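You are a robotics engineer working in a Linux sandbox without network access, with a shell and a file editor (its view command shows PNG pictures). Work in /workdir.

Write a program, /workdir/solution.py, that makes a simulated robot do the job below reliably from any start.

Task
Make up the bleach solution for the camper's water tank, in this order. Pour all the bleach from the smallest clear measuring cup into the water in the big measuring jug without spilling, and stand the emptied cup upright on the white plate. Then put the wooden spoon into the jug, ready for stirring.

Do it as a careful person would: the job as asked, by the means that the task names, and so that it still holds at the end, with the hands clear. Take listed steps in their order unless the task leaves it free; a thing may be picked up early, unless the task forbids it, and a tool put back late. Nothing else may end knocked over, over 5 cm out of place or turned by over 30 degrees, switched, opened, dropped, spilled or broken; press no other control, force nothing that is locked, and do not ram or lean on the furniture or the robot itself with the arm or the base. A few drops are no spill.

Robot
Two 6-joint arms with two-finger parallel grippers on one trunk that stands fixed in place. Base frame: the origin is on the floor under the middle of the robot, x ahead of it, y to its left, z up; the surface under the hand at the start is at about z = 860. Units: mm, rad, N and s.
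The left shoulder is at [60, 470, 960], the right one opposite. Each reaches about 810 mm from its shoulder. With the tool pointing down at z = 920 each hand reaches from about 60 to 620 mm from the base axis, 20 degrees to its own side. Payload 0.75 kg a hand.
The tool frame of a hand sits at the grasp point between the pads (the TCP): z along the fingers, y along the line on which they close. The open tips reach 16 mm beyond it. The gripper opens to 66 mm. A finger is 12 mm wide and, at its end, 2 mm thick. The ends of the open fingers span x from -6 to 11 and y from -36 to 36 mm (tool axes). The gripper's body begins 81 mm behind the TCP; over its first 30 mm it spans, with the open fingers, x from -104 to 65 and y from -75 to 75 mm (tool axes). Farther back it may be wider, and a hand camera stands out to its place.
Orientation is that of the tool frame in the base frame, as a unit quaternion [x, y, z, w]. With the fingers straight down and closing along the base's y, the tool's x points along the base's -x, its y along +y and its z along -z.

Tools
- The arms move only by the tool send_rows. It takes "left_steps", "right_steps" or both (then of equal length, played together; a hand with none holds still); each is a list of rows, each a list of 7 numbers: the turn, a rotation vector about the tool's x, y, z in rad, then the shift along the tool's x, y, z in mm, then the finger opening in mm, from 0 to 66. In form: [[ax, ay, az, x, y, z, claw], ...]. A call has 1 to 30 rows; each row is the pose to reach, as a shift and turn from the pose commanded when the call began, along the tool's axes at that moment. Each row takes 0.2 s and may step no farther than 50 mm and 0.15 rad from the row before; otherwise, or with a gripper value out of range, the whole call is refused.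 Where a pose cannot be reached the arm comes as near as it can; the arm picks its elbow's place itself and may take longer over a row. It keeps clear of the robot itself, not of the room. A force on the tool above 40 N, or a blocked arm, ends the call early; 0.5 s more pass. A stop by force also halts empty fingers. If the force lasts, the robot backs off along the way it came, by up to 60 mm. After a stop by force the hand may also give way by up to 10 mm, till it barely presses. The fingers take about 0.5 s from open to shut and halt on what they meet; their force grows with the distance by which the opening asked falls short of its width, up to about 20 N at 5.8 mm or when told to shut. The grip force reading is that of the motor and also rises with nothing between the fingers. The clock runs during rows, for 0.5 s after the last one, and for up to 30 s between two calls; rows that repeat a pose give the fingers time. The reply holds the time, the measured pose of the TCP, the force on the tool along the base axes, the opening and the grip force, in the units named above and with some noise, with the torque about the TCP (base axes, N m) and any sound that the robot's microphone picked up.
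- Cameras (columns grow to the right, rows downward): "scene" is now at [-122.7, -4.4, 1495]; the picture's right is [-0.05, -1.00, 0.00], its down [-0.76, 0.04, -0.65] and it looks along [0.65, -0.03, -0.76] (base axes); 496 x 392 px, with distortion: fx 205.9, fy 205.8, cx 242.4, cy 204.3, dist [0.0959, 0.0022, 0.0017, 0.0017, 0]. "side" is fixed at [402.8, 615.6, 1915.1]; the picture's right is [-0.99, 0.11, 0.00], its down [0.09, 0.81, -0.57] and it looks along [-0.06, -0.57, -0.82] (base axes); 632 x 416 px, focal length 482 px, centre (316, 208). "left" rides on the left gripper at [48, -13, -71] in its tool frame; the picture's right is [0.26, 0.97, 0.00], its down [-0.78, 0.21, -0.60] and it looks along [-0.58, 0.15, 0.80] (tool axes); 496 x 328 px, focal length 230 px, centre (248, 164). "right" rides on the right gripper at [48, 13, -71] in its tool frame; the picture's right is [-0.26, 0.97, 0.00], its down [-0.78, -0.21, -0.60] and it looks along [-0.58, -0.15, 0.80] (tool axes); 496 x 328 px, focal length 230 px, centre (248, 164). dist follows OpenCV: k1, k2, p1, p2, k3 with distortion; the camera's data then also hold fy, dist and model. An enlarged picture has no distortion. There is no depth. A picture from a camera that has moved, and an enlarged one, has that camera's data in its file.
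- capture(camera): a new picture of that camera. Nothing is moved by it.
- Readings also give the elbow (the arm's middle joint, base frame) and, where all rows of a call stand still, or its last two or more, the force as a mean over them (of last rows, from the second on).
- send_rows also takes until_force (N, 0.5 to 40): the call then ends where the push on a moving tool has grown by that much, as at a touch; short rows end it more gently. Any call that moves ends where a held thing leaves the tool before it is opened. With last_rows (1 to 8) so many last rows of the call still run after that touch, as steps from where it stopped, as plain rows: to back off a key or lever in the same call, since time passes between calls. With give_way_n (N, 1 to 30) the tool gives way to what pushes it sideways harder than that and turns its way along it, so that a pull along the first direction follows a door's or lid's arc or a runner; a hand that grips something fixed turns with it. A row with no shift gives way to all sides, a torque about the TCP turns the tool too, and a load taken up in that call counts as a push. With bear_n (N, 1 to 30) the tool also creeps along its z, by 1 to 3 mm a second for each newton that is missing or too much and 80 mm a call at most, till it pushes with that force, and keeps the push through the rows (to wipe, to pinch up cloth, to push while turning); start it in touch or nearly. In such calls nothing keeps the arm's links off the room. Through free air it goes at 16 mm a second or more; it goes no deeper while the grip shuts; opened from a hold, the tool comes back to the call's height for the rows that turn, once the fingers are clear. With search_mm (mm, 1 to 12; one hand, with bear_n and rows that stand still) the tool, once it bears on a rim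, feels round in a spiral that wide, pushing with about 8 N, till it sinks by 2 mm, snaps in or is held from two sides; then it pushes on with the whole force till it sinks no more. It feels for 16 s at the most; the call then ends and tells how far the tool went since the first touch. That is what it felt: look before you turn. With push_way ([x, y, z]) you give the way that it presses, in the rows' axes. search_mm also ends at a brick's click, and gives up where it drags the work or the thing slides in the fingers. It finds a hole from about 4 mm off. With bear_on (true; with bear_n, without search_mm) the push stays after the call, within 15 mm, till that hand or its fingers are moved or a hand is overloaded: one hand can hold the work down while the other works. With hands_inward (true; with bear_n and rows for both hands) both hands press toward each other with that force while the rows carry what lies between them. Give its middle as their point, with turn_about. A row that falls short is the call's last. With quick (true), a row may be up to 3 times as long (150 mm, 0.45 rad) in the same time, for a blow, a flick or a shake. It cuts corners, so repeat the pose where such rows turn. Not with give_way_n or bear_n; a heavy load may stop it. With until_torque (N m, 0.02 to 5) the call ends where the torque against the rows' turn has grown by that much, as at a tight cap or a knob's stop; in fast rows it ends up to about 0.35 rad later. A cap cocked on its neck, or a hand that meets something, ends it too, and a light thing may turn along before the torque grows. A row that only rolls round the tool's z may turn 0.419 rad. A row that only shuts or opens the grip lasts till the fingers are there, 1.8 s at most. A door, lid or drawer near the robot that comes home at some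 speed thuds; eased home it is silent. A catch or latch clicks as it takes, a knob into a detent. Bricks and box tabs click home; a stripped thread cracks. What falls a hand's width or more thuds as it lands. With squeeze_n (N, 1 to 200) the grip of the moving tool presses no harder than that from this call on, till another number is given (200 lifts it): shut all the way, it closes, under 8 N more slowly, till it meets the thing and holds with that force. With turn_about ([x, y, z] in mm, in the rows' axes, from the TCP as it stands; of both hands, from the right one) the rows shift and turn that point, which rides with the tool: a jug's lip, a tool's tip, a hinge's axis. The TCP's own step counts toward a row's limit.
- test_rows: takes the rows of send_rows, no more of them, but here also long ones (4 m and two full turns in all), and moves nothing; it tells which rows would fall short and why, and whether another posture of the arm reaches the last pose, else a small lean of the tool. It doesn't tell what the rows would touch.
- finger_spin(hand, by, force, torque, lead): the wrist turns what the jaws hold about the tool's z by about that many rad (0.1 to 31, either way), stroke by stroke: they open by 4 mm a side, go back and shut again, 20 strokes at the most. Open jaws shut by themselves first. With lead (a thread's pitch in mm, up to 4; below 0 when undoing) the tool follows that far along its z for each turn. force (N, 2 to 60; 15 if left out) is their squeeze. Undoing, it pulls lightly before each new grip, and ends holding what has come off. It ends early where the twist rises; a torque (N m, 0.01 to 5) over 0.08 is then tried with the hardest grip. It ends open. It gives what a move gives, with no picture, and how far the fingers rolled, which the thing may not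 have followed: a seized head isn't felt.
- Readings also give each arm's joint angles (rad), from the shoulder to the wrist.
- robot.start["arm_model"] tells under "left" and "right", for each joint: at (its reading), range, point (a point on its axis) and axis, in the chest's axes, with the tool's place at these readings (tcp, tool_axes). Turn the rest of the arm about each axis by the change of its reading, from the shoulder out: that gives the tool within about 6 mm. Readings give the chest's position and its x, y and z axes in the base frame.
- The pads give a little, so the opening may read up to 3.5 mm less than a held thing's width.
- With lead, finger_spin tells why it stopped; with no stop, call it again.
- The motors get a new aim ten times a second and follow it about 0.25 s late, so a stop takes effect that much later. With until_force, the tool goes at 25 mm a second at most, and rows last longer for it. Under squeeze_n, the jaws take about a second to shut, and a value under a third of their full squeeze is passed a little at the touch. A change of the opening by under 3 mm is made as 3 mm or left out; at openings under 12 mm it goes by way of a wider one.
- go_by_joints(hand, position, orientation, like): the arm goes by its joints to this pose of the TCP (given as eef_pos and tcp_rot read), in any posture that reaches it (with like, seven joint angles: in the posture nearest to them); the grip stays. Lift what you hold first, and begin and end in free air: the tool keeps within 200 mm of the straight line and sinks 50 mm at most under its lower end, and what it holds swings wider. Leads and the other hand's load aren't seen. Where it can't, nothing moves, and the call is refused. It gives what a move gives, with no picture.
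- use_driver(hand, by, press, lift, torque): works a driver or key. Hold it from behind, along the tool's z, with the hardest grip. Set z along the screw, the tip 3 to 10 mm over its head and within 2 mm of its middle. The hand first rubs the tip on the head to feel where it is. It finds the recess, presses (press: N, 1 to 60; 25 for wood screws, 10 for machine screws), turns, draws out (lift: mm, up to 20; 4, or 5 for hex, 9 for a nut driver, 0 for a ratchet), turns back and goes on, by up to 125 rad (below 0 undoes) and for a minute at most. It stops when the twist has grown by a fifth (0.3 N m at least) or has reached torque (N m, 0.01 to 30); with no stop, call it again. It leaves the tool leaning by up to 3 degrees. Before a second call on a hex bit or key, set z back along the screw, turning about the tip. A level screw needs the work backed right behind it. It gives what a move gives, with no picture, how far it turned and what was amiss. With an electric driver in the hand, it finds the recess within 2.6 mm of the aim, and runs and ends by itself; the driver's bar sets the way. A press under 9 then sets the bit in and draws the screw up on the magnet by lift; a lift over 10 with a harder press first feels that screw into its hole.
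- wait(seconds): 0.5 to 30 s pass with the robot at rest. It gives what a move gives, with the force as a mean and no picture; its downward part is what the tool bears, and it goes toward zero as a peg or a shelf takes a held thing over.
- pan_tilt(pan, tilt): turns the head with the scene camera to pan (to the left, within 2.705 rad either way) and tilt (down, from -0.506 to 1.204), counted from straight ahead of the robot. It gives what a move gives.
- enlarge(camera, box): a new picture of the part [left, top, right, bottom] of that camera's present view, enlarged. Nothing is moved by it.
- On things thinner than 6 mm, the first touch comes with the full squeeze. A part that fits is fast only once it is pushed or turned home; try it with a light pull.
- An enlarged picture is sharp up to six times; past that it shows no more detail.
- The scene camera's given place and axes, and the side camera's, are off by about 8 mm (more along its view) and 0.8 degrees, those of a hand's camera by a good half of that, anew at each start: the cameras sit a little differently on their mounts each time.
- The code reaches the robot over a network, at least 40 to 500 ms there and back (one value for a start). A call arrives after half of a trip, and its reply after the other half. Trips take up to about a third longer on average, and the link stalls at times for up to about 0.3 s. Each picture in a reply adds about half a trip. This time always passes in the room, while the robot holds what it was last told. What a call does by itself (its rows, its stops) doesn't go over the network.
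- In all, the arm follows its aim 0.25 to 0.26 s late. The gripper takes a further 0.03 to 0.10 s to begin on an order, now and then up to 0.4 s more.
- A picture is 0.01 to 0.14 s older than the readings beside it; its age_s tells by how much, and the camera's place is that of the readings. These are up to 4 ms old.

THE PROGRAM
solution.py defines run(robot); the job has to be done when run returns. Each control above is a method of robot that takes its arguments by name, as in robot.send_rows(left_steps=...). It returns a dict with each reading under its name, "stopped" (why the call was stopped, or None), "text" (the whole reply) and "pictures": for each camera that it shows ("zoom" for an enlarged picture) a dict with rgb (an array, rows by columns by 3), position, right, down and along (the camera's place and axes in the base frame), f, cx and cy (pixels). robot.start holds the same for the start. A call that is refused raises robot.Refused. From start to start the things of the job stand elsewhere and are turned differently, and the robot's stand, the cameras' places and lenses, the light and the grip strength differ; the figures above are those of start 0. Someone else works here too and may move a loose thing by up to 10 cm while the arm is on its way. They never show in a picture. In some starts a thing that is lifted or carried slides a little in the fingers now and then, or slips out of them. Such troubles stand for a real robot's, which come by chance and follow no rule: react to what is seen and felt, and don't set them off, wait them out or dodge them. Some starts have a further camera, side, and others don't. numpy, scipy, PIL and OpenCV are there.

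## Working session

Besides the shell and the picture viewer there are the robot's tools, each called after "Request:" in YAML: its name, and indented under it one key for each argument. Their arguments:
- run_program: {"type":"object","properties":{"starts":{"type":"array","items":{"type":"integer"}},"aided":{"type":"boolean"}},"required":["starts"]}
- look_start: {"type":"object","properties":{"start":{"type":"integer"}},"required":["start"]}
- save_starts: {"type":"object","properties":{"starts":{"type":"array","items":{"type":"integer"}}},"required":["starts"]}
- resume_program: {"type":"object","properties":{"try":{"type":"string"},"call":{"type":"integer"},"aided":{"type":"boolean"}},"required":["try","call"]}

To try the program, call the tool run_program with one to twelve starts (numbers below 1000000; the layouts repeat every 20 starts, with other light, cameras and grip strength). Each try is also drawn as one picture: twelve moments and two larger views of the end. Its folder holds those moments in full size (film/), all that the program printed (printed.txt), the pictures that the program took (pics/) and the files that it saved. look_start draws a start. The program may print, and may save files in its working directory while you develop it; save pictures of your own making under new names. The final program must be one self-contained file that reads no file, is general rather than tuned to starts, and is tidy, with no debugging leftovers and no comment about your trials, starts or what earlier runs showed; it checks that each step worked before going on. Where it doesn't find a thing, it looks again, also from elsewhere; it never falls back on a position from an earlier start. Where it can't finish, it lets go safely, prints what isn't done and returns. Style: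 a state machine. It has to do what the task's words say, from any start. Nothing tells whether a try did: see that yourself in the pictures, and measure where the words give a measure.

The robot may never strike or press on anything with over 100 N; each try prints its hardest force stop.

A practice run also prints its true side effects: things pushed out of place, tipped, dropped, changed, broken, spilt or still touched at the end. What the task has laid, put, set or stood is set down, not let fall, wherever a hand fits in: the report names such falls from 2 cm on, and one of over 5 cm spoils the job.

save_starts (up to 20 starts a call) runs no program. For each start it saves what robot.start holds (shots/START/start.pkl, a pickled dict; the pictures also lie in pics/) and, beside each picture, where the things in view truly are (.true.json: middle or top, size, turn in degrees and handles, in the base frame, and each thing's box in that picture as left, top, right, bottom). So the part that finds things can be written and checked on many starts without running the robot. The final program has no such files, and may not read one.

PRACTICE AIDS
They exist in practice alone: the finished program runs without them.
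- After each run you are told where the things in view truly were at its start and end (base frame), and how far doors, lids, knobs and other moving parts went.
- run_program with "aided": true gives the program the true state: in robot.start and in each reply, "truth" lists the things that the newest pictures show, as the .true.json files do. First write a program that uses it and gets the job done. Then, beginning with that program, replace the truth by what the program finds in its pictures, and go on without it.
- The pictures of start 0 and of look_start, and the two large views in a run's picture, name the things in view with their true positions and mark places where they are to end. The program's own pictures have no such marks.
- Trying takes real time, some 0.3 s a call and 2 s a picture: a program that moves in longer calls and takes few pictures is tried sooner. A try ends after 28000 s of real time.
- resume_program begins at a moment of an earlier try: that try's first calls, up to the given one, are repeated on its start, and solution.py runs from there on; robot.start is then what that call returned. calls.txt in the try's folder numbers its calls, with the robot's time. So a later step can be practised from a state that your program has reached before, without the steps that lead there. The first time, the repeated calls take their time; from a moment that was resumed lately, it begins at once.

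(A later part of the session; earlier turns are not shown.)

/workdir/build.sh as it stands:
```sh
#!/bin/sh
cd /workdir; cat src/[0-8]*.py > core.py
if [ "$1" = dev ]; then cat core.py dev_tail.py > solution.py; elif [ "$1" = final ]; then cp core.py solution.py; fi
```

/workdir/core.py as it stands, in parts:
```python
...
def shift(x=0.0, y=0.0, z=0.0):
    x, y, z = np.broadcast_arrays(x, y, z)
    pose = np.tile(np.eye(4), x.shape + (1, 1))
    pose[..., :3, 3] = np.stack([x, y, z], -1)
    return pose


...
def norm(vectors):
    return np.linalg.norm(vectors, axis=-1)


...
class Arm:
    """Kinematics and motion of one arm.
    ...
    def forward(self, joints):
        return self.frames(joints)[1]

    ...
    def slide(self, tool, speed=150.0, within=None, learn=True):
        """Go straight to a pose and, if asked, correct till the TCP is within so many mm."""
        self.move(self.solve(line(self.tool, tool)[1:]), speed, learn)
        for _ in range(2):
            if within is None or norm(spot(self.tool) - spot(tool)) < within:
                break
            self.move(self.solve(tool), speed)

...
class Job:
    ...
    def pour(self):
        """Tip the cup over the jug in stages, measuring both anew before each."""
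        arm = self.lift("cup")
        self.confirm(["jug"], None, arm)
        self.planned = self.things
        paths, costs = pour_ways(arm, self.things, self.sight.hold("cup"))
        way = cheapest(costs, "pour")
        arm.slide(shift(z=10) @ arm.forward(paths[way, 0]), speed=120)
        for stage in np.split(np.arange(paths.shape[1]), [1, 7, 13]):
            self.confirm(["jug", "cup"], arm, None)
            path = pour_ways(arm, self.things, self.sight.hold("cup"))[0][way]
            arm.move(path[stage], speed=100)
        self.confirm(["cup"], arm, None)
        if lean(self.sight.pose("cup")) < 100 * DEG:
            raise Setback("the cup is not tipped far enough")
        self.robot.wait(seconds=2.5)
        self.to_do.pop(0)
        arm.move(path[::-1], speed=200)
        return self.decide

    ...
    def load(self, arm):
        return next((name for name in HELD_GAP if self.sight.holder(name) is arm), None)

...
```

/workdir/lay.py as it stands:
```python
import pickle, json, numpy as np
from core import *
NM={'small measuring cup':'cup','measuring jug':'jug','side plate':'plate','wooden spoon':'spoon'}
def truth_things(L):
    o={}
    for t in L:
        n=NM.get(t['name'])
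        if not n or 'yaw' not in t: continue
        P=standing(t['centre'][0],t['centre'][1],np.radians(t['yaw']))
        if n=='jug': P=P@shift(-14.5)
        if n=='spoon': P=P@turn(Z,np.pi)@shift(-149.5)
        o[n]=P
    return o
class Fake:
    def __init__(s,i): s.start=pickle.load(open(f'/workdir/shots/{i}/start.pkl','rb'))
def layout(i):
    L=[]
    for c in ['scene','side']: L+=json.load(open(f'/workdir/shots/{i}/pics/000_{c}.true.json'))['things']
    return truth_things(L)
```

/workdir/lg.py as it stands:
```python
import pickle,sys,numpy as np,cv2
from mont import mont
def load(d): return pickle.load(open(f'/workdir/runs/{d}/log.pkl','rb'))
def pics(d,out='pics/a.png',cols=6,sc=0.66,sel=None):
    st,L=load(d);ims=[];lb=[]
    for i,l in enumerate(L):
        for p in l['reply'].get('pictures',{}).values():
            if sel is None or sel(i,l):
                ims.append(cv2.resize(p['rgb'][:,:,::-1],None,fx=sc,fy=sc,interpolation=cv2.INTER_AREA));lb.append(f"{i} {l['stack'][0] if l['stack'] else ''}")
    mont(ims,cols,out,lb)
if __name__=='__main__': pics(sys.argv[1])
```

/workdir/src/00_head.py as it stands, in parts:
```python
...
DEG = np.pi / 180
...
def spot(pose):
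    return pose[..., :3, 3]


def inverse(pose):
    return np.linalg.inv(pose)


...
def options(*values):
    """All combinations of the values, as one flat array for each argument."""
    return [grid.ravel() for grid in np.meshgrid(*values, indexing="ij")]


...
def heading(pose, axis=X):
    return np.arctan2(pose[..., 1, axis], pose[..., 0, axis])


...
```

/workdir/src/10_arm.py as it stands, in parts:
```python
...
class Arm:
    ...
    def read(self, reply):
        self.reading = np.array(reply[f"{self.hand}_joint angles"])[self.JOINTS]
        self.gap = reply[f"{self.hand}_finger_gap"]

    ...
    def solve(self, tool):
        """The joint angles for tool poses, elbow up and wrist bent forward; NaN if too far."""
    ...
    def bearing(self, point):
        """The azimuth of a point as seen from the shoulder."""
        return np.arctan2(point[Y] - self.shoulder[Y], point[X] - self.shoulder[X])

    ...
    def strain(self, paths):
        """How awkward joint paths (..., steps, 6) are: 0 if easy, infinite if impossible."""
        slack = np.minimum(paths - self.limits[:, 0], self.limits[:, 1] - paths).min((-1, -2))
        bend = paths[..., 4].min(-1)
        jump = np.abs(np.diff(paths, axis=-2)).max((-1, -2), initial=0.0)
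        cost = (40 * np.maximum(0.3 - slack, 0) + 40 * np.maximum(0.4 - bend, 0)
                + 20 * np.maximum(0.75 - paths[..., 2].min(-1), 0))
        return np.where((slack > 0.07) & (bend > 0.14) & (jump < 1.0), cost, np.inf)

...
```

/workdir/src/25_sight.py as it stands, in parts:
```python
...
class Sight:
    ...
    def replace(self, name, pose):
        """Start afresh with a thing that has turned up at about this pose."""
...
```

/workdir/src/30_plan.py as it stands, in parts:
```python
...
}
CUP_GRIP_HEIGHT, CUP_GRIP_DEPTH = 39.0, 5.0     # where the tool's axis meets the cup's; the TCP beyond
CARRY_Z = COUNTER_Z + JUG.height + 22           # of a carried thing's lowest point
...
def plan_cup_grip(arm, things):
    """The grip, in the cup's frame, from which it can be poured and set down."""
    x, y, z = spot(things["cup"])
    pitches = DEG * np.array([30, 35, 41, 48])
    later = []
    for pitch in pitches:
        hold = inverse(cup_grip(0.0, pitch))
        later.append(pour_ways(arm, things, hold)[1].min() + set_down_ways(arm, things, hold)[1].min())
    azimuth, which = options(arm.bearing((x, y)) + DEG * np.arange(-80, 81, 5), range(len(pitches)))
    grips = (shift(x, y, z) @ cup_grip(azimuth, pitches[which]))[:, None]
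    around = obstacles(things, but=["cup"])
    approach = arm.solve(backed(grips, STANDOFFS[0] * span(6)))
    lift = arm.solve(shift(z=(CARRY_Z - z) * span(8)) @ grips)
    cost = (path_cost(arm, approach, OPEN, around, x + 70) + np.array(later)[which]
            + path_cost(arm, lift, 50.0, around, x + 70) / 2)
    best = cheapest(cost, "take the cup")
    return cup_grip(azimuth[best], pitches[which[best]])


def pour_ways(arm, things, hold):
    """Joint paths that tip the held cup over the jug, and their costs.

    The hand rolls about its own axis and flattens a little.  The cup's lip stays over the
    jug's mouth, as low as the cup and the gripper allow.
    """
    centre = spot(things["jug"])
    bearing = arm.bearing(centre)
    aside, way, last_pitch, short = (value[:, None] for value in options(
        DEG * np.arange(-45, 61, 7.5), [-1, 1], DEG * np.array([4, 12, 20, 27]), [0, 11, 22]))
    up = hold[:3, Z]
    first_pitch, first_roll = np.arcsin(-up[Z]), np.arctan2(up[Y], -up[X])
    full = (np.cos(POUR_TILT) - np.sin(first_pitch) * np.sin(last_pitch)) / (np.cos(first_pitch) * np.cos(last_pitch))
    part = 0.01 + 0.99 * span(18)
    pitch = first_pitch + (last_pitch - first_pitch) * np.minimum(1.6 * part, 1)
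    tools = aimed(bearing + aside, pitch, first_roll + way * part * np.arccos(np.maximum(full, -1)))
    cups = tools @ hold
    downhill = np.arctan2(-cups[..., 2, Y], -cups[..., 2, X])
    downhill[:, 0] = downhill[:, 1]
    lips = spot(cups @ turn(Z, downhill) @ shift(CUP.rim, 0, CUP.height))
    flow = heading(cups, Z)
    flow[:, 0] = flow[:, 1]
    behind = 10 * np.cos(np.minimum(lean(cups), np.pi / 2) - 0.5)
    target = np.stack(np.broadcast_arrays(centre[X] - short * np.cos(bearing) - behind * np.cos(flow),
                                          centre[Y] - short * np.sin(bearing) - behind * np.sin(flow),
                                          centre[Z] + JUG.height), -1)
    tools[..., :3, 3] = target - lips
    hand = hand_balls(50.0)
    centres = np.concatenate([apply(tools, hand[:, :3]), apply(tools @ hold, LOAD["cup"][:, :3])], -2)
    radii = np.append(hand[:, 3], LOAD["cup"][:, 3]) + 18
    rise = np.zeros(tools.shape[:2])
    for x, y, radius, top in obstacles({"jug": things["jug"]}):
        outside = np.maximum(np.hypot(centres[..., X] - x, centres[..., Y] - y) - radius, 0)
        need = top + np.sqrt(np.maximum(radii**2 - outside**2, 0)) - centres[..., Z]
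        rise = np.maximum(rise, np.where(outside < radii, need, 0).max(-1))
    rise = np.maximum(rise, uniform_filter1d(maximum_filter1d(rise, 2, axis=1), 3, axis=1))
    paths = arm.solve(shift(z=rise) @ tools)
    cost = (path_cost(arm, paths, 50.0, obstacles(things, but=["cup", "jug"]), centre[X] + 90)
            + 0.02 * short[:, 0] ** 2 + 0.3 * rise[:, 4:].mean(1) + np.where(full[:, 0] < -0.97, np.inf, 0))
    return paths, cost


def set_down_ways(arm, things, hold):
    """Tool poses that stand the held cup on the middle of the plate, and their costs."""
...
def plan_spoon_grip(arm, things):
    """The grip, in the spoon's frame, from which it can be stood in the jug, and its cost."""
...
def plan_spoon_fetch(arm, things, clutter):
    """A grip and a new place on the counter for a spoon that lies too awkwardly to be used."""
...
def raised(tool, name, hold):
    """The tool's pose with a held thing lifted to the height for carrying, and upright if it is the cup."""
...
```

View /workdir/pics/a.png

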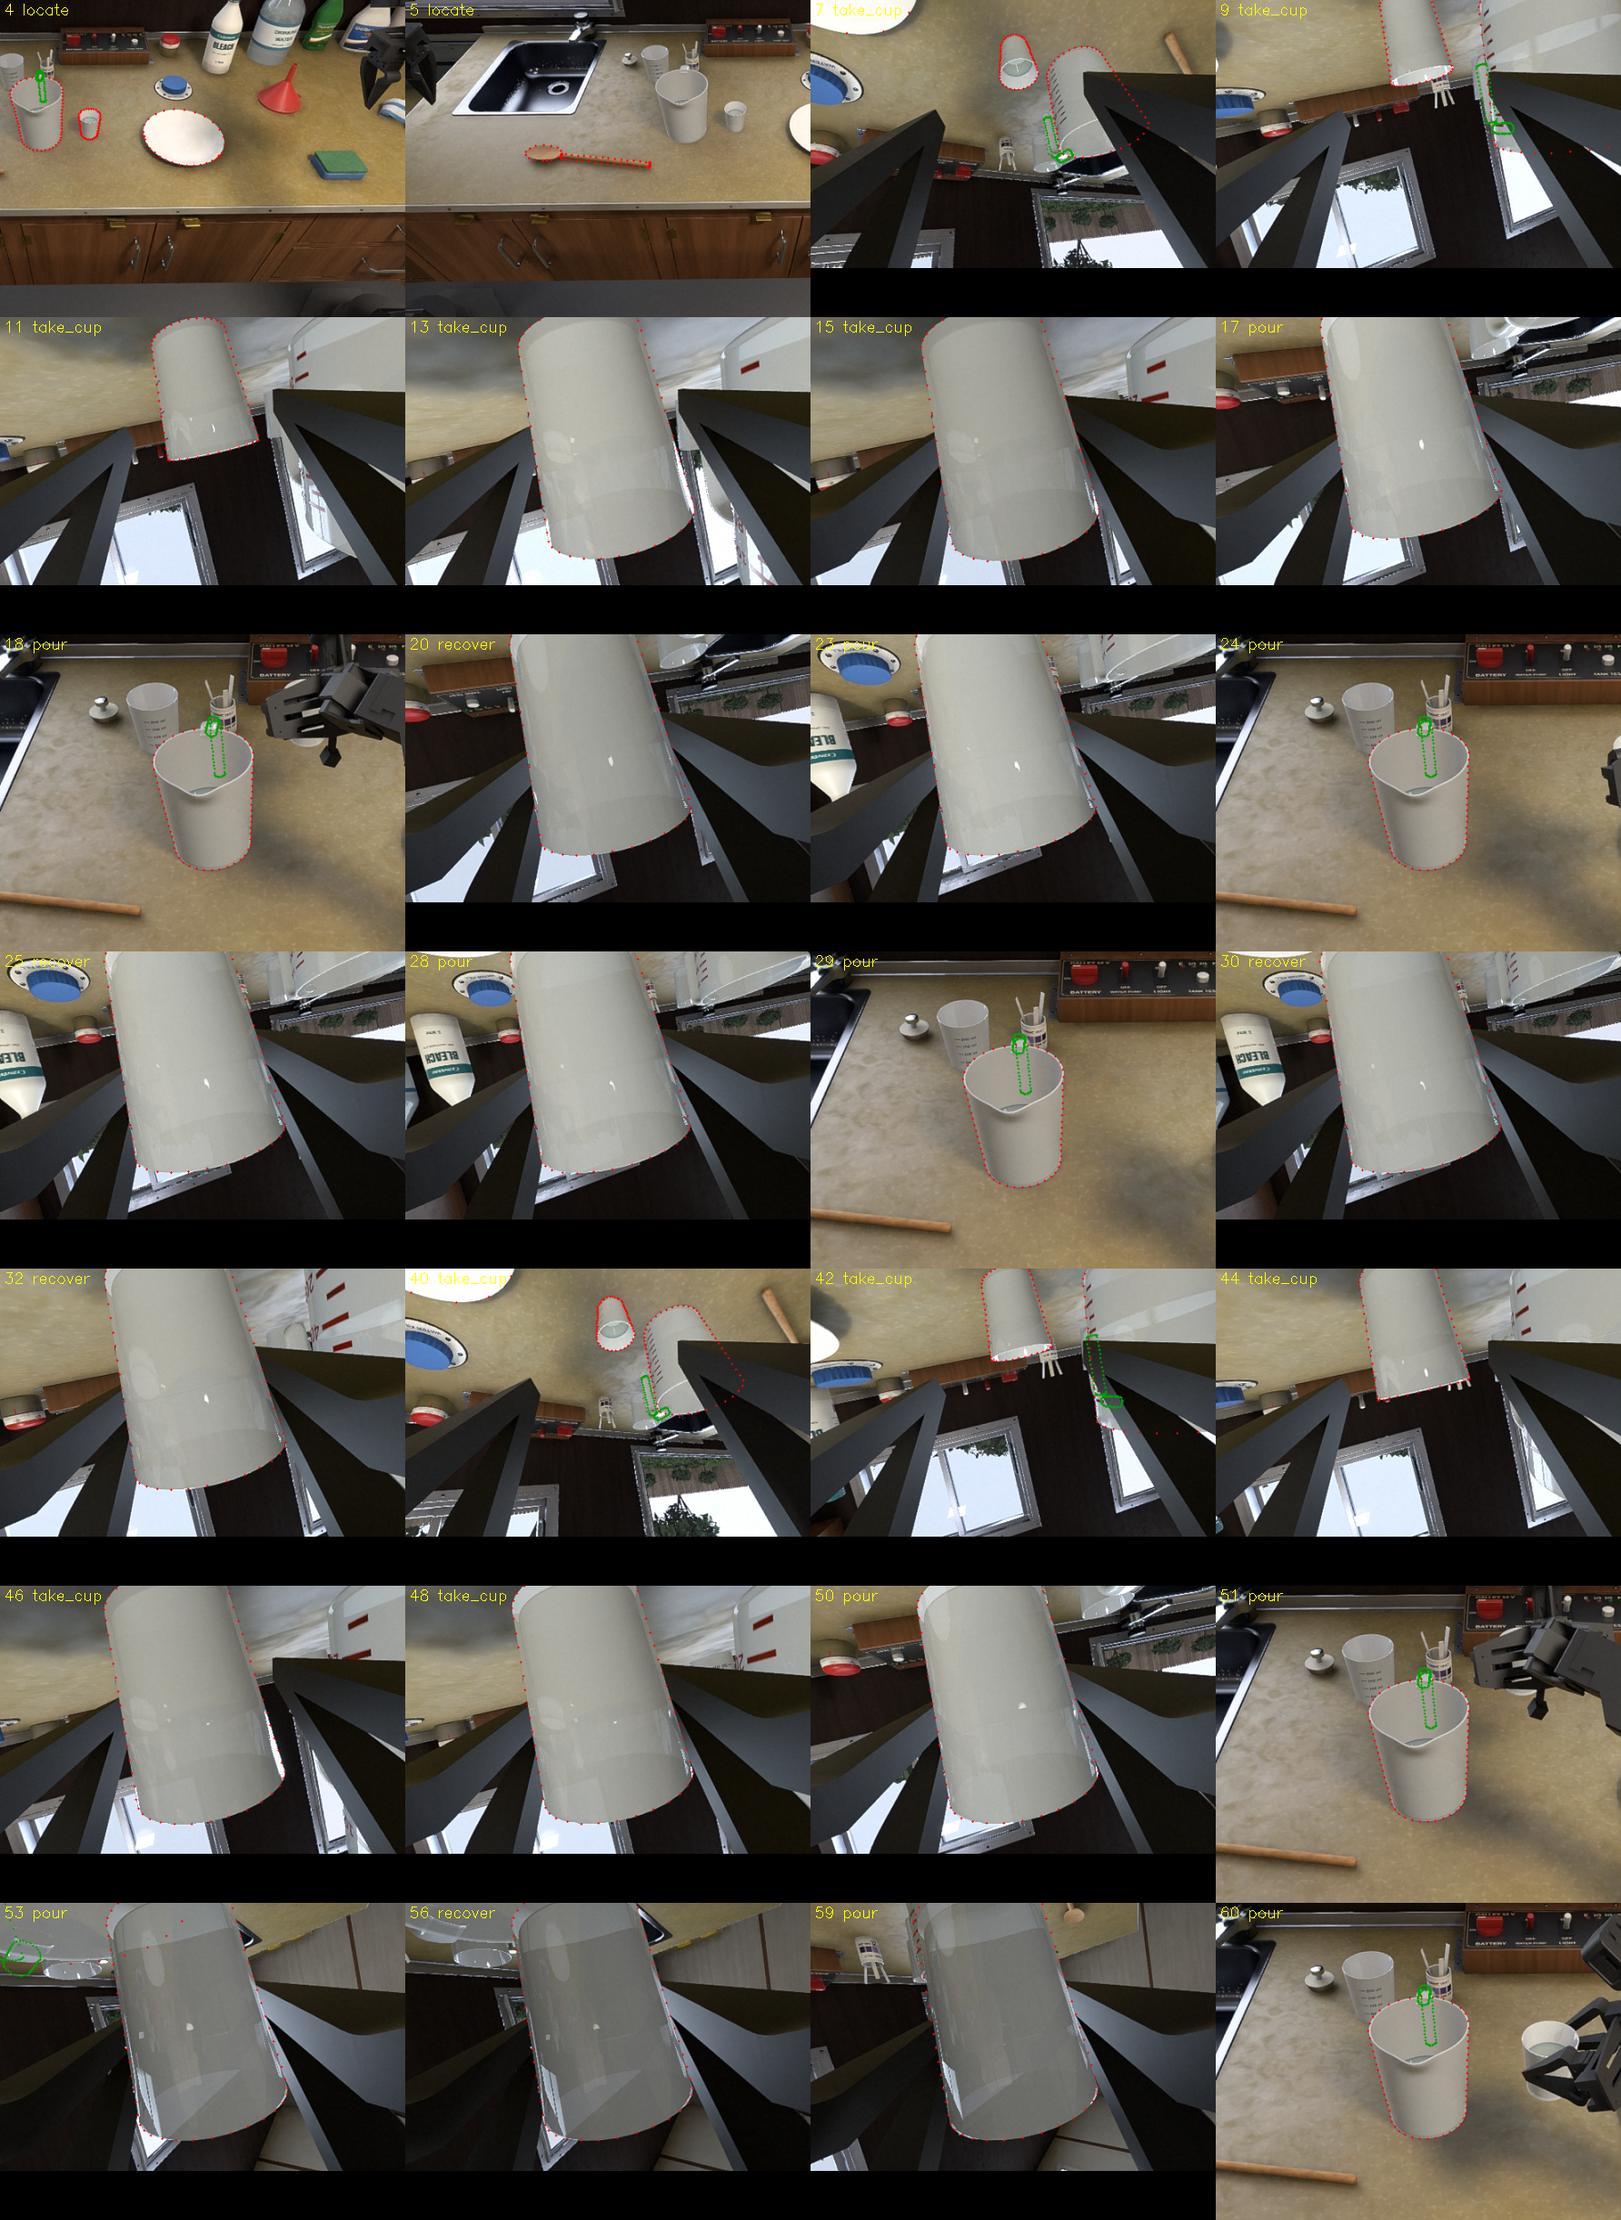

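```bash
cd /workdir && python - <<'E'
from v import *
import glob
np.set_printoptions(precision=2)
st,L=load('006_start10')
for i,l in enumerate(L):
    r=l['reply']
    if 'right_joint angles' in r and 45<i<75: print(i,l['stack'][0],np.array(r['right_joint angles']),np.round(r['right_eef_pos']),r['right_wrist_force'],'STOP' if r['stopped'] else '')
f=Fake(0);a=Arm(f,'right');print(a.elbow,a.forearm,a.hand_length,a.limits,np.arctan2(a.elbow[0],a.elbow[2]))
R=[]
for d in ['004_start0','004_start1']+[f'005_start{i}' for i in range(2,10)]+['006_start10']:
    st,L=load(d)
    for l in L:
        r=l['reply']
        if l['call']=='send_rows':
            h=list(l['args'])[0].split('_')[0];R.append((r[h+'_joint angles'][3],norm(np.array(r[h+'_wrist_force'])),r[h+'_joint angles'][5]))
R=np.array(R)
for lo in np.arange(0.2,1.6,.1):
    m=(R[:,0]>=lo)&(R[:,0]<lo+.1)
    if m.any(): print('%.1f n=%d mean %.0f max %.0f'%(lo,m.sum(),R[m,1].mean(),R[m,1].max()))
E
```

```text
47 take_cup [ 0.88  0.77  0.    1.27 -1.35  0.47  1.66] [553. -11. 901.] [-12.2, -14.3, 5.3] 
49 pour [ 0.88  0.6   0.    0.98 -0.77  0.73  0.96] [ 556.  -14. 1076.] [-0.1, -1.3, -8.4] 
52 pour [ 0.86  0.85  0.    0.52  0.33  0.74 -0.32] [ 503.  111. 1078.] [-24.5, -25.4, -9.1] 
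54 pour [ 0.85  0.84  0.    0.57  0.34  0.71 -0.34] [ 505.  108. 1068.] [-22.5, -25.7, -8.0] STOP
55 recover [ 0.86  0.84  0.    0.52  0.29  0.73 -0.32] [ 507.  107. 1086.] [-6.1, -7.9, -8.1] 
57 recover [ 0.83  0.07  0.    1.75  0.74  0.33 -0.84] [ 394.  -39. 1088.] [11.7, 13.5, 1.1] 
58 recover [ 0.83  0.07  0.    1.75  0.74  0.33 -0.84] [ 394.  -40. 1088.] [11.2, 14.4, 1.3] 
61 pour [ 0.86  0.8   0.    0.58  0.34  0.68 -0.35] [ 504.  106. 1093.] [-23.1, -25.9, -9.9] 
64 pour [ 0.86  0.81  0.    0.61  0.35  0.67 -0.36] [ 502.  110. 1076.] [3.9, 3.7, 6.2] 
66 pour [0.87 0.83 0.   0.61 0.35 0.62 0.17] [ 503.  118. 1075.] [-8.2, -10.1, -4.4] STOP
67 recover [ 0.95  0.86  0.    0.45 -0.16  0.74  0.17] [ 501.  116. 1095.] [1.5, -0.3, 3.7] 
69 recover [ 0.96  0.82  0.    0.52 -0.17  0.72  0.18] [ 498.  112. 1099.] [-20.1, -29.8, -11.3] STOP
71 recover [ 0.96  0.79  0.    0.58 -0.17  0.69  0.18] [ 496.  109. 1098.] [-20.4, -28.4, -11.2] STOP
73 recover [ 0.97  0.05  0.    1.75 -0.42  0.27  0.45] [ 386.  -34. 1098.] [11.0, 14.9, 2.2] 
74 recover [ 0.97  0.05  0.    1.75 -0.42  0.27  0.45] [ 385.  -34. 1097.] [11.1, 15.3, 2.2] 
[ 59.57  -0.   300.03] 299.89576522518615 199.70485722685848 [[-3.05  3.05]
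 [-1.82  1.22]
 [ 0.03  3.11]
 [-3.05  3.05]
 [-1.83  2.2 ]
 [-3.05  3.05]] 0.19601001826129733
0.4 n=5 mean 14 max 34
0.5 n=18 mean 30 max 38
0.6 n=12 mean 24 max 36
0.7 n=16 mean 25 max 36
0.8 n=13 mean 20 max 32
0.9 n=16 mean 20 max 29
1.0 n=19 mean 15 max 24
1.1 n=25 mean 17 max 24
1.2 n=26 mean 16 max 31
1.3 n=24 mean 14 max 30
1.4 n=39 mean 11 max 20
1.5 n=27 mean 13 max 21
```

```bash
cd /workdir && cat > ed.py <<'E'
def sub(path, old, new, count=1):
    path='/workdir/src/'+path
    s=open(path).read()
    assert s.count(old)>=1, (path, old)
    assert count!=1 or s.count(old)==1, (path, old, s.count(old))
    open(path,'w').write(s.replace(old,new))
H,A,M,S,P,J='00_head.py','10_arm.py','20_match.py','25_sight.py','30_plan.py','40_job.py'
E
python - <<'E'
from ed import *
sub(A,'''        """How awkward joint paths (..., steps, 6) are: 0 if easy, infinite if impossible."""
''','''        """How awkward joint paths (..., steps, 6) are: 0 if easy, infinite if impossible.

        A nearly straight elbow counts too, as the joints' friction then reads as a great force.
        """
''')
sub(A,'''        cost = (40 * np.maximum(0.3 - slack, 0) + 40 * np.maximum(0.4 - bend, 0)
                + 20 * np.maximum(0.75 - paths[..., 2].min(-1), 0))
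        return np.where((slack > 0.07) & (bend > 0.14) & (jump < 1.0), cost, np.inf)''',
'''        elbow = paths[..., 2].min(-1)
        cost = 40 * np.maximum(0.3 - slack, 0) + 40 * np.maximum(0.4 - bend, 0) + 400 * np.maximum(1.0 - elbow, 0) ** 2
        return np.where((slack > 0.07) & (bend > 0.14) & (elbow > 0.5) & (jump < 1.0), cost, np.inf)''')
sub(P,'''    aside, way, last_pitch, short = (value[:, None] for value in options(
        DEG * np.arange(-45, 61, 7.5), [-1, 1], DEG * np.array([4, 12, 20, 27]), [0, 11, 22]))''',
'''    aside, way, eased, last_pitch, short = (value[:, None] for value in options(
        DEG * np.arange(-45, 46, 9), [-1, 1], DEG * np.array([0, 6, 12]), DEG * np.array([3, 11, 19, 27]), [0, 10, 19, 27]))''')
sub(P,"    pitch = first_pitch + (last_pitch - first_pitch) * np.minimum(1.6 * part, 1)\n",
"    pitch = last_pitch + (first_pitch - eased - last_pitch) * np.maximum(1 - 1.6 * part, 0)\n")
sub(P,"    downhill[:, 0] = downhill[:, 1]\n","    downhill[:, :3] = downhill[:, 3:4]\n")
sub(P,"    flow[:, 0] = flow[:, 1]\n","    flow[:, :3] = flow[:, 3:4]\n")
sub(P,'''LOAD["cup"][:, 3]) + 18''','''LOAD["cup"][:, 3]) + 15''')
sub(P,'''            + 0.02 * short[:, 0] ** 2 + 0.3 * rise[:, 4:].mean(1) + np.where(full[:, 0] < -0.97, np.inf, 0))''',
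'''            + 0.02 * short[:, 0] ** 2 + 20 * eased[:, 0] + 0.3 * rise[:, 4:].mean(1)
            + np.where(full[:, 0] < -0.97, np.inf, 0))''')
sub(P,"np.array([30, 35, 41, 48])","np.array([28, 34, 41, 48])")
E
./build.sh; cat > t5.py <<'E'
from lay import *
import time
np.set_printoptions(suppress=True,linewidth=200,precision=2)
O=options(np.arange(-45, 46, 9), [-1, 1], [0, 6, 12], [3, 11, 19, 27], [0, 10, 19, 27])
for i in range(20):
    f=Fake(i);R=Arm(f,'right');T=layout(i);t1=time.time()
    g=plan_cup_grip(R,T);h=inverse(g);t2=time.time()
    p,c=pour_ways(R,T,h);b=c.argmin();t3=time.time()
    tool=T['cup']@g;q=R.solve(np.array([tool,raised(tool,'cup',h)]))
    tl,c2=set_down_ways(R,T,h);k=c2.argmin()
    print(i,'d %.0f pitch %.0f az %.0f'%(norm((spot(T['jug'])-R.shoulder)[:2]),np.arcsin(-g[2,2])/DEG,(heading(g,Z)-R.bearing(spot(tool)))/DEG),'q',q[:,2],'pour',[int(o[b]) for o in O],'c %.0f'%c[b],p[b,::4,2],'bend %.2f'%p[b,:,4].min(),'set %.0f'%c2[k],'%.1f %.2f'%(t2-t1,t3-t2))
E
OMP_NUM_THREADS=1 python t5.py
```

```text
0 d 517 pitch 41 az -60 q [1.33 0.96] pour [27, 1, 0, 19, 0] c 12 [1.71 1.76 1.85 1.89 1.89] bend 0.54 set 1 0.8 0.18
1 d 731 pitch 34 az -65 q [1.92 1.66] pour [18, 1, 12, 19, 27] c 38 [0.89 0.89 0.95 0.96 0.96] bend 0.42 set 1 0.6 0.15
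2 d 696 pitch 34 az -40 q [nan nan] pour [-18, -1, 0, 27, 10] c 15 [0.96 0.92 0.94 0.95 0.94] bend 0.55 set 1 0.7 0.18
3 d 699 pitch 34 az -25 q [1.71 1.44] pour [9, 1, 6, 27, 10] c 17 [1.   0.94 0.94 0.95 0.97] bend 0.45 set 1 0.7 0.18
4 d 719 pitch 34 az -20 q [nan nan] pour [18, 1, 12, 19, 19] c 27 [0.92 0.93 0.98 0.98 0.99] bend 0.42 set 1 0.6 0.16
5 d 637 pitch 34 az 20 q [nan nan] pour [-36, -1, 0, 27, 0] c 11 [1.19 1.19 1.18 1.15 1.11] bend 0.80 set 1 0.7 0.18
6 d 612 pitch 41 az 25 q [0.7 nan] pour [-36, -1, 0, 19, 0] c 11 [1.19 1.27 1.36 1.38 1.37] bend 0.75 set 1 0.7 0.17
7 d 720 pitch 34 az -50 q [nan nan] pour [-18, -1, 12, 19, 19] c 29 [0.91 0.91 0.97 0.97 0.98] bend 0.42 set 1 0.6 0.16
8 d 659 pitch 34 az 20 q [1.23 0.89] pour [18, 1, 0, 27, 0] c 11 [1.15 1.13 1.14 1.15 1.14] bend 0.49 set 1 0.7 0.18
9 d 752 pitch 28 az 20 q [nan nan] pour [-18, -1, 12, 19, 27] c 53 [0.82 0.8  0.82 0.78 0.77] bend 0.42 set 7 0.5 0.12
10 d 752 pitch 28 az 20 q [1.29 1.01] pour [-18, -1, 12, 19, 27] c 52 [0.82 0.8  0.82 0.78 0.78] bend 0.42 set 7 0.5 0.13
11 d 668 pitch 34 az 30 q [nan nan] pour [-18, -1, 0, 27, 0] c 11 [1.09 1.07 1.08 1.09 1.08] bend 0.51 set 1 0.7 0.17
12 d 635 pitch 41 az -50 q [1.38 1.03] pour [27, 1, 0, 19, 0] c 12 [1.1  1.18 1.28 1.33 1.33] bend 0.56 set 1 0.7 0.18
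13 d 569 pitch 41 az 25 q [1.26 0.87] pour [27, 1, 0, 19, 0] c 12 [1.48 1.54 1.63 1.67 1.67] bend 0.54 set 1 0.7 0.17
14 d 757 pitch 28 az -25 q [1.31 1.03] pour [-18, -1, 12, 19, 27] c 65 [0.76 0.74 0.77 0.72 0.71] bend 0.44 set 7 0.5 0.13
15 d 632 pitch 48 az 45 q [1.74 1.4 ] pour [27, 1, 0, 11, 10] c 15 [0.99 1.18 1.38 1.46 1.47] bend 0.55 set 1 0.8 0.18
16 d 720 pitch 34 az -50 q [1.85 1.58] pour [18, 1, 12, 19, 19] c 28 [0.92 0.92 0.97 0.98 0.98] bend 0.42 set 1 0.7 0.19
17 d 676 pitch 34 az 25 q [nan nan] pour [18, 1, 0, 27, 0] c 11 [1.03 1.   1.01 1.02 1.02] bend 0.53 set 1 0.8 0.18
18 d 661 pitch 34 az -50 q [nan nan] pour [-27, -1, 0, 27, 0] c 11 [1.1  1.08 1.09 1.07 1.05] bend 0.65 set 1 0.8 0.18
19 d 632 pitch 41 az -70 q [1.32 0.95] pour [-36, -1, 0, 19, 0] c 11 [1.06 1.14 1.24 1.27 1.25] bend 0.76 set 1 0.7 0.17
```

```bash
cd /workdir && python - <<'E'
from ed import *
sub(P,"np.array([28, 34, 41, 48])","np.array([30, 35, 41, 48])")
sub(P,"= 39.0, 5.0 ","= 41.5, 5.0 ")
sub(P,"DEG * np.array([0, 6, 12])","DEG * np.array([0, 7, 13])")
sub(J,"        arm.slide(shift(z=10) @ arm.forward(paths[way, 0]), speed=120)","        arm.slide(arm.forward(paths[way, 0]), speed=120)")
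E
./build.sh; sed -i "s/T=layout(i);t1/T=layout(i);T['cup']=shift(*spot(T['cup']));t1/; s/\[0, 6, 12\]/[0,7,13]/" t5.py; export OMP_NUM_THREADS=1; python t5.py | cut -c1-110
cat > t4.py <<'E'
from lay import *
import time,sys
np.set_printoptions(suppress=True,linewidth=200,precision=2)
def clut(i):
    L=json.load(open(f'/workdir/shots/{i}/pics/000_scene.true.json'))['things']+json.load(open(f'/workdir/shots/{i}/pics/000_side.true.json'))['things']
    b=[t for t in L if 'inner sink' in t['name'] and 'button' in t['name']][0]['centre'];dx,dy=b[0]-297,b[1]-379
    x,y=options(np.arange(230,760,4.),np.arange(-130,560,4.))
    m=(x<310+dx)|((x>545+dx)&(y>320+dy))|(x>750)|(x>660+dx)&(y<250+dy)|(y<-125)|(y>553)|(x<235)
    return np.stack([x,y,860+0*x],-1)[m]
if __name__=='__main__':
  for i in range(20):
    f=Fake(i);R=Arm(f,'right');Lf=Arm(f,'left');T=layout(i);t1=time.time();T['cup']=T['plate']
    g,c=plan_spoon_grip(Lf,T);s=f'{i} {c:.0f}'
    if c>45:
        g,goal=plan_spoon_fetch(Lf,T,clut(i));s+=f' fetch to {spot(goal)} {heading(goal)/DEG:.0f} then {plan_spoon_grip(Lf,{**T,"spoon":goal})[1]:.0f}'
    s+=f" | spoon {spot(g)[0]:.0f} slant {np.arcsin(-g[0,2])/DEG:.0f} flip {int(g[1,1]<0)} q {Lf.solve(T['spoon']@g)[2]:.2f}"
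    print(s,f'{time.time()-t1:.1f}s')
E
python t4.py
```

```text
0 d 517 pitch 35 az -45 q [2.34 2.04] pour [-36, -1, 0, 27, 0] c 11 [1.76 1.76 1.77 1.76 1.74] bend 0.75 set 1
1 d 731 pitch 30 az -20 q [2.02 1.78] pour [18, 1, 13, 19, 19] c 31 [0.91 0.89 0.93 0.91 0.91] bend 0.41 set 2
2 d 696 pitch 35 az -35 q [1.57 1.28] pour [-18, -1, 7, 27, 10] c 16 [1.01 0.95 0.96 0.95 0.95] bend 0.55 set 
3 d 699 pitch 35 az 30 q [1.75 1.47] pour [-18, -1, 7, 27, 10] c 18 [0.98 0.93 0.93 0.92 0.93] bend 0.56 set 1
4 d 719 pitch 30 az -20 q [1.25 0.94] pour [18, 1, 7, 19, 19] c 23 [0.97 0.96 1.   1.01 1.01] bend 0.41 set 2 
5 d 637 pitch 35 az 20 q [1.19 0.8 ] pour [-36, -1, 0, 27, 0] c 11 [1.16 1.16 1.17 1.15 1.12] bend 0.81 set 1 
6 d 612 pitch 35 az 25 q [2.04 1.77] pour [-45, -1, 0, 27, 0] c 11 [1.22 1.23 1.23 1.2  1.15] bend 0.97 set 1 
7 d 720 pitch 30 az -70 q [1.28 0.98] pour [-18, -1, 7, 19, 19] c 24 [0.95 0.95 0.99 1.   1.  ] bend 0.42 set 
8 d 659 pitch 35 az 20 q [1.24 0.88] pour [18, 1, 0, 27, 0] c 11 [1.12 1.1  1.13 1.15 1.15] bend 0.49 set 1 0.
9 d 752 pitch 30 az 20 q [1.19 0.86] pour [18, 1, 13, 19, 27] c 62 [0.78 0.76 0.8  0.77 0.78] bend 0.45 set 2 
10 d 752 pitch 30 az -20 q [1.3 1. ] pour [-18, -1, 13, 19, 27] c 61 [0.78 0.76 0.8  0.78 0.78] bend 0.45 set 
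11 d 668 pitch 35 az -25 q [1.59 1.31] pour [18, 1, 0, 27, 0] c 11 [1.06 1.04 1.07 1.09 1.09] bend 0.51 set 1 
12 d 635 pitch 35 az -30 q [2.07 1.79] pour [18, 1, 0, 27, 0] c 11 [1.28 1.26 1.28 1.3  1.3 ] bend 0.45 set 1 
13 d 569 pitch 35 az 35 q [1.8  1.52] pour [27, 1, 0, 27, 0] c 11 [1.59 1.58 1.59 1.6  1.59] bend 0.57 set 1 0
14 d 757 pitch 30 az -55 q [1.42 1.14] pour [18, 1, 13, 11, 27] c 78 [0.67 0.72 0.83 0.85 0.86] bend 0.38 set 
15 d 632 pitch 48 az 35 q [1.81 1.47] pour [-27, -1, 0, 11, 10] c 15 [0.98 1.17 1.38 1.46 1.48] bend 0.55 set 
16 d 720 pitch 30 az -40 q [1.65 1.4 ] pour [18, 1, 7, 19, 19] c 23 [0.96 0.95 0.99 1.   1.  ] bend 0.42 set 2
17 d 676 pitch 35 az 45 q [1.34 1.01] pour [18, 1, 0, 27, 0] c 11 [1.   0.97 1.   1.03 1.03] bend 0.53 set 1 0
18 d 661 pitch 35 az -40 q [1.74 1.46] pour [-27, -1, 0, 27, 0] c 11 [1.07 1.06 1.07 1.07 1.06] bend 0.66 set 
19 d 632 pitch 35 az -20 q [1.93 1.66] pour [-36, -1, 0, 27, 0] c 11 [1.19 1.19 1.2  1.18 1.15] bend 0.80 set 
0 4 | spoon 205 slant -0 flip 1 q 1.74 0.1s
1 6 | spoon 207 slant 15 flip 1 q 1.94 0.1s
2 7 | spoon 235 slant -0 flip 0 q 1.75 0.1s
3 9 | spoon 205 slant -0 flip 0 q 1.79 0.1s
4 8 | spoon 237 slant 15 flip 1 q 1.81 0.1s
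5 inf fetch to [492.45 456.57 860.  ] -90 then 19 | spoon 103 slant -15 flip 0 q 1.20 2.4s
6 11 | spoon 205 slant -0 flip 0 q 1.70 0.1s
7 8 | spoon 205 slant -0 flip 0 q 1.78 0.1s
8 6 | spoon 207 slant 15 flip 1 q 1.60 0.1s
9 inf fetch to [397.09 193.61 860.  ] 60 then 6 | spoon 101 slant -30 flip 1 q 1.82 0.8s
10 7 | spoon 205 slant -0 flip 1 q 1.68 0.1s
11 7 | spoon 207 slant 15 flip 0 q 1.94 0.1s
12 6 | spoon 235 slant -0 flip 0 q 1.84 0.1s
13 17 | spoon 205 slant -0 flip 1 q 1.51 0.1s
14 6 | spoon 205 slant -0 flip 1 q 1.99 0.1s
15 inf fetch to [453.13  39.49 860.  ] 90 then 5 | spoon 105 slant -0 flip 0 q 1.41 0.5s
16 6 | spoon 205 slant -0 flip 0 q 1.83 0.1s
17 inf fetch to [440.5  432.63 860.  ] -90 then 8 | spoon 103 slant -15 flip 0 q 1.54 0.7s
18 8 | spoon 237 slant 15 flip 1 q 1.99 0.1s
19 28 | spoon 203 slant -15 flip 1 q 1.49 0.1s
```

```bash
cd /workdir && ./build.sh dev
```

```text
(no output)
```

Request:
run_program:
  starts: [10,14,15]
  aided: true

```text
start 10: the program ran to its end; ended at 54 s after 32 calls; force stops 0; side effects: dose cup is still touched; picture: runs/007_start10/film.png
truly, at the start (base frame, mm): small measuring cup middle [559.0, -24.0, 891.0], turned 4.0 degrees; measuring jug middle [565.0, 100.0, 932.0], turned 0.0 degrees; side plate middle [530.0, -259.0, 870.0], turned -4.0 degrees; wooden spoon middle [450.0, 325.0, 868.0], turned 82.0 degrees; sponge middle [430.0, -600.0, 876.0]; tank cupboard door turn button middle [347.0, -256.0, 777.0], turned to 0.0 degrees (shut 0.0, open 90.0)
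truly, at the end (base frame, mm): small measuring cup middle [510.0, 112.0, 1058.0], turned 48.0 degrees; measuring jug middle [565.0, 100.0, 932.0], turned 0.0 degrees; side plate middle [530.0, -259.0, 870.0], turned -4.0 degrees; wooden spoon middle [450.0, 325.0, 868.0], turned 82.0 degrees; sample cup middle [775.0, 200.0, 904.0], turned -82.0 degrees; chlorine test strip middle [802.0, 95.0, 905.0], turned -70.0 degrees; chlorine test strip middle [817.0, 114.0, 905.0], turned 170.0 degrees; chlorine test strip middle [826.0, 91.0, 905.0], turned 50.0 degrees; test strip pot middle [815.0, 100.0, 885.0], turned -105.0 degrees; pump cupboard door turn button middle [347.0, -84.0, 777.0], turned to 0.0 degrees (shut 0.0, open 90.0); inner sink cupboard door turn button middle [347.0, 429.0, 777.0], turned to 0.0 degrees (shut 0.0, open 90.0); outer sink cupboard door turn button middle [347.0, 601.0, 777.0], turned to 0.0 degrees (shut 0.0, open 90.0); sink plug middle [850.0, 300.0, 878.0], turned -90.0 degrees
truly, parts that move: tank cupboard door turn button turns from 0 (shut) to 90 (open) degrees: 0 at the start, 0 to 0 on the way, 0 at the end; inner sink cupboard door turn button turns from 0 (shut) to 90 (open) degrees: 0 at the start, 0 to 0 on the way, 0 at the end; outer sink cupboard door turn button turns from 0 (shut) to 90 (open) degrees: 0 at the start, 0 to 0 on the way, 0 at the end; pump cupboard door turn button turns from 0 (shut) to 90 (open) degrees: 0 at the start, 0 to 0 on the way, 0 at the end; water pump switch turns from 0 (shut) to 50 (open) degrees: -0 at the start, -0 to -0 on the way, -0 at the end; light switch turns from 0 (shut) to 50 (open) degrees: -0 at the start, -0 to -0 on the way, -0 at the end; battery switch turns from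 0 (shut) to 90 (open) degrees: 90 at the start, 90 to 90 on the way, 90 at the end; tank test button slides from 0 (shut) to 4 (open) mm: -0 at the start, -0 to -0 on the way, -0 at the end
Setback in stand_cup: the right arm does not reach.
Setback in recover: the right arm does not reach.
Setback in recover: the right arm does not reach.
Setback in recover: the right arm does not reach.
Setback in recover: the right arm does not reach.
Setback in recover: the right arm does not reach.
Setback in recover: the right arm does not reach.
Setback in recover: the right arm does not reach.
Setback in recover: the right arm does not reach.
Setback in recover: the right arm does not reach.
Setback in recover: the right arm does not reach.
Setback in recover: the right arm does not reach.
The right hand could not be cleared: the right arm does not reach.
Not done: stand the emptied cup on the plate; put the spoon into the jug; make sure that the cup still stands on the plate
cpu 10

start 14: the program ran to its end; ended at 55 s after 32 calls; force stops 0; side effects: dose cup is still touched; picture: runs/007_start14/film.png
truly, at the start (base frame, mm): small measuring cup middle [418.0, -25.0, 891.0], turned 87.0 degrees; measuring jug middle [544.0, 119.0, 932.0], turned -17.0 degrees; side plate middle [477.0, -299.0, 870.0], turned -173.0 degrees; wooden spoon middle [420.0, 371.0, 868.0], turned -88.0 degrees; sponge middle [480.0, -550.0, 876.0]; inner sink cupboard door turn button middle [397.0, 479.0, 777.0], turned to 0.0 degrees (shut 0.0, open 90.0); outer sink cupboard door turn button middle [397.0, 651.0, 777.0], turned to 0.0 degrees (shut 0.0, open 90.0)
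truly, at the end (base frame, mm): small measuring cup middle [492.0, 137.0, 1052.0], turned 85.0 degrees; measuring jug middle [544.0, 119.0, 932.0], turned -17.0 degrees; side plate middle [477.0, -299.0, 870.0], turned -173.0 degrees; wooden spoon middle [420.0, 371.0, 868.0], turned -88.0 degrees; sample cup middle [788.0, 200.0, 904.0], turned -82.0 degrees; pump cupboard door turn button middle [397.0, -34.0, 777.0], turned to 0.0 degrees (shut 0.0, open 90.0); chlorine test strip middle [815.0, 95.0, 905.0], turned -70.0 degrees; test strip pot middle [828.0, 100.0, 885.0], turned -105.0 degrees; chlorine test strip middle [839.0, 91.0, 905.0], turned 50.0 degrees; inner sink cupboard door turn button middle [397.0, 479.0, 777.0], turned to 0.0 degrees (shut 0.0, open 90.0)
truly, parts that move: inner sink cupboard door turn button turns from 0 (shut) to 90 (open) degrees: 0 at the start, 0 to 0 on the way, 0 at the end; outer sink cupboard door turn button turns from 0 (shut) to 90 (open) degrees: 0 at the start, 0 to 0 on the way, 0 at the end; pump cupboard door turn button turns from 0 (shut) to 90 (open) degrees: 0 at the start, 0 to 0 on the way, 0 at the end; tank cupboard door turn button turns from 0 (shut) to 90 (open) degrees: 0 at the start, 0 to 0 on the way, 0 at the end
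Setback in stand_cup: the right arm does not reach.
Setback in recover: the right arm does not reach.
Setback in recover: the right arm does not reach.
Setback in recover: the right arm does not reach.
Setback in recover: the right arm does not reach.
Setback in recover: the right arm does not reach.
Setback in recover: the right arm does not reach.
Setback in recover: the right arm does not reach.
Setback in recover: the right arm does not reach.
Setback in recover: the right arm does not reach.
Setback in recover: the right arm does not reach.
Setback in recover: the right arm does not reach.
The right hand could not be cleared: the right arm does not reach.
Not done: stand the emptied cup on the plate; put the spoon into the jug; make sure that the cup still stands on the plate
cpu 9

start 15: the program ran to its end; ended at 187 s after 108 calls; force stops 0; side effects: none; picture: runs/007_start15/film.png
truly, at the start (base frame, mm): small measuring cup middle [497.0, -206.0, 891.0], turned -1.0 degrees; measuring jug middle [538.0, -58.0, 932.0], turned -53.0 degrees; side plate middle [499.0, -359.0, 870.0], turned -97.0 degrees; wooden spoon middle [477.0, 170.0, 868.0], turned -167.0 degrees; inner sink cupboard door turn button middle [347.0, 429.0, 777.0], turned to 0.0 degrees (shut 0.0, open 90.0); outer sink cupboard door turn button middle [347.0, 601.0, 777.0], turned to 0.0 degrees (shut 0.0, open 90.0); tank cupboard door turn button middle [347.0, -256.0, 777.0], turned to 0.0 degrees (shut 0.0, open 90.0)
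truly, at the end (base frame, mm): small measuring cup middle [501.0, -357.0, 897.0], turned -74.0 degrees; measuring jug middle [538.0, -58.0, 932.0], turned -53.0 degrees; side plate middle [499.0, -359.0, 870.0], turned -97.0 degrees; wooden spoon middle [501.0, -10.0, 984.0], turned -57.0 degrees; sponge middle [430.0, -600.0, 876.0]; inner sink cupboard door turn button middle [347.0, 429.0, 777.0], turned to 0.0 degrees (shut 0.0, open 90.0); outer sink cupboard door turn button middle [347.0, 601.0, 777.0], turned to 0.0 degrees (shut 0.0, open 90.0)
truly, parts that move: inner sink cupboard door turn button turns from 0 (shut) to 90 (open) degrees: 0 at the start, 0 to 0 on the way, 0 at the end; outer sink cupboard door turn button turns from 0 (shut) to 90 (open) degrees: 0 at the start, 0 to 0 on the way, 0 at the end; tank cupboard door turn button turns from 0 (shut) to 90 (open) degrees: 0 at the start, 0 to 0 on the way, 0 at the end; pump cupboard door turn button turns from 0 (shut) to 90 (open) degrees: 0 at the start, 0 to 0 on the way, 0 at the end; water pump switch turns from 0 (shut) to 50 (open) degrees: -0 at the start, -0 to -0 on the way, -0 at the end; light switch turns from 0 (shut) to 50 (open) degrees: -0 at the start, -0 to -0 on the way, -0 at the end
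Setback in fetch_spoon: the spoon has moved.
Setback in dip_spoon: the jug is not seen where it was.
Done: the bleach is in the jug, the cup is on the plate and the spoon is in the jug.
cpu 27
```

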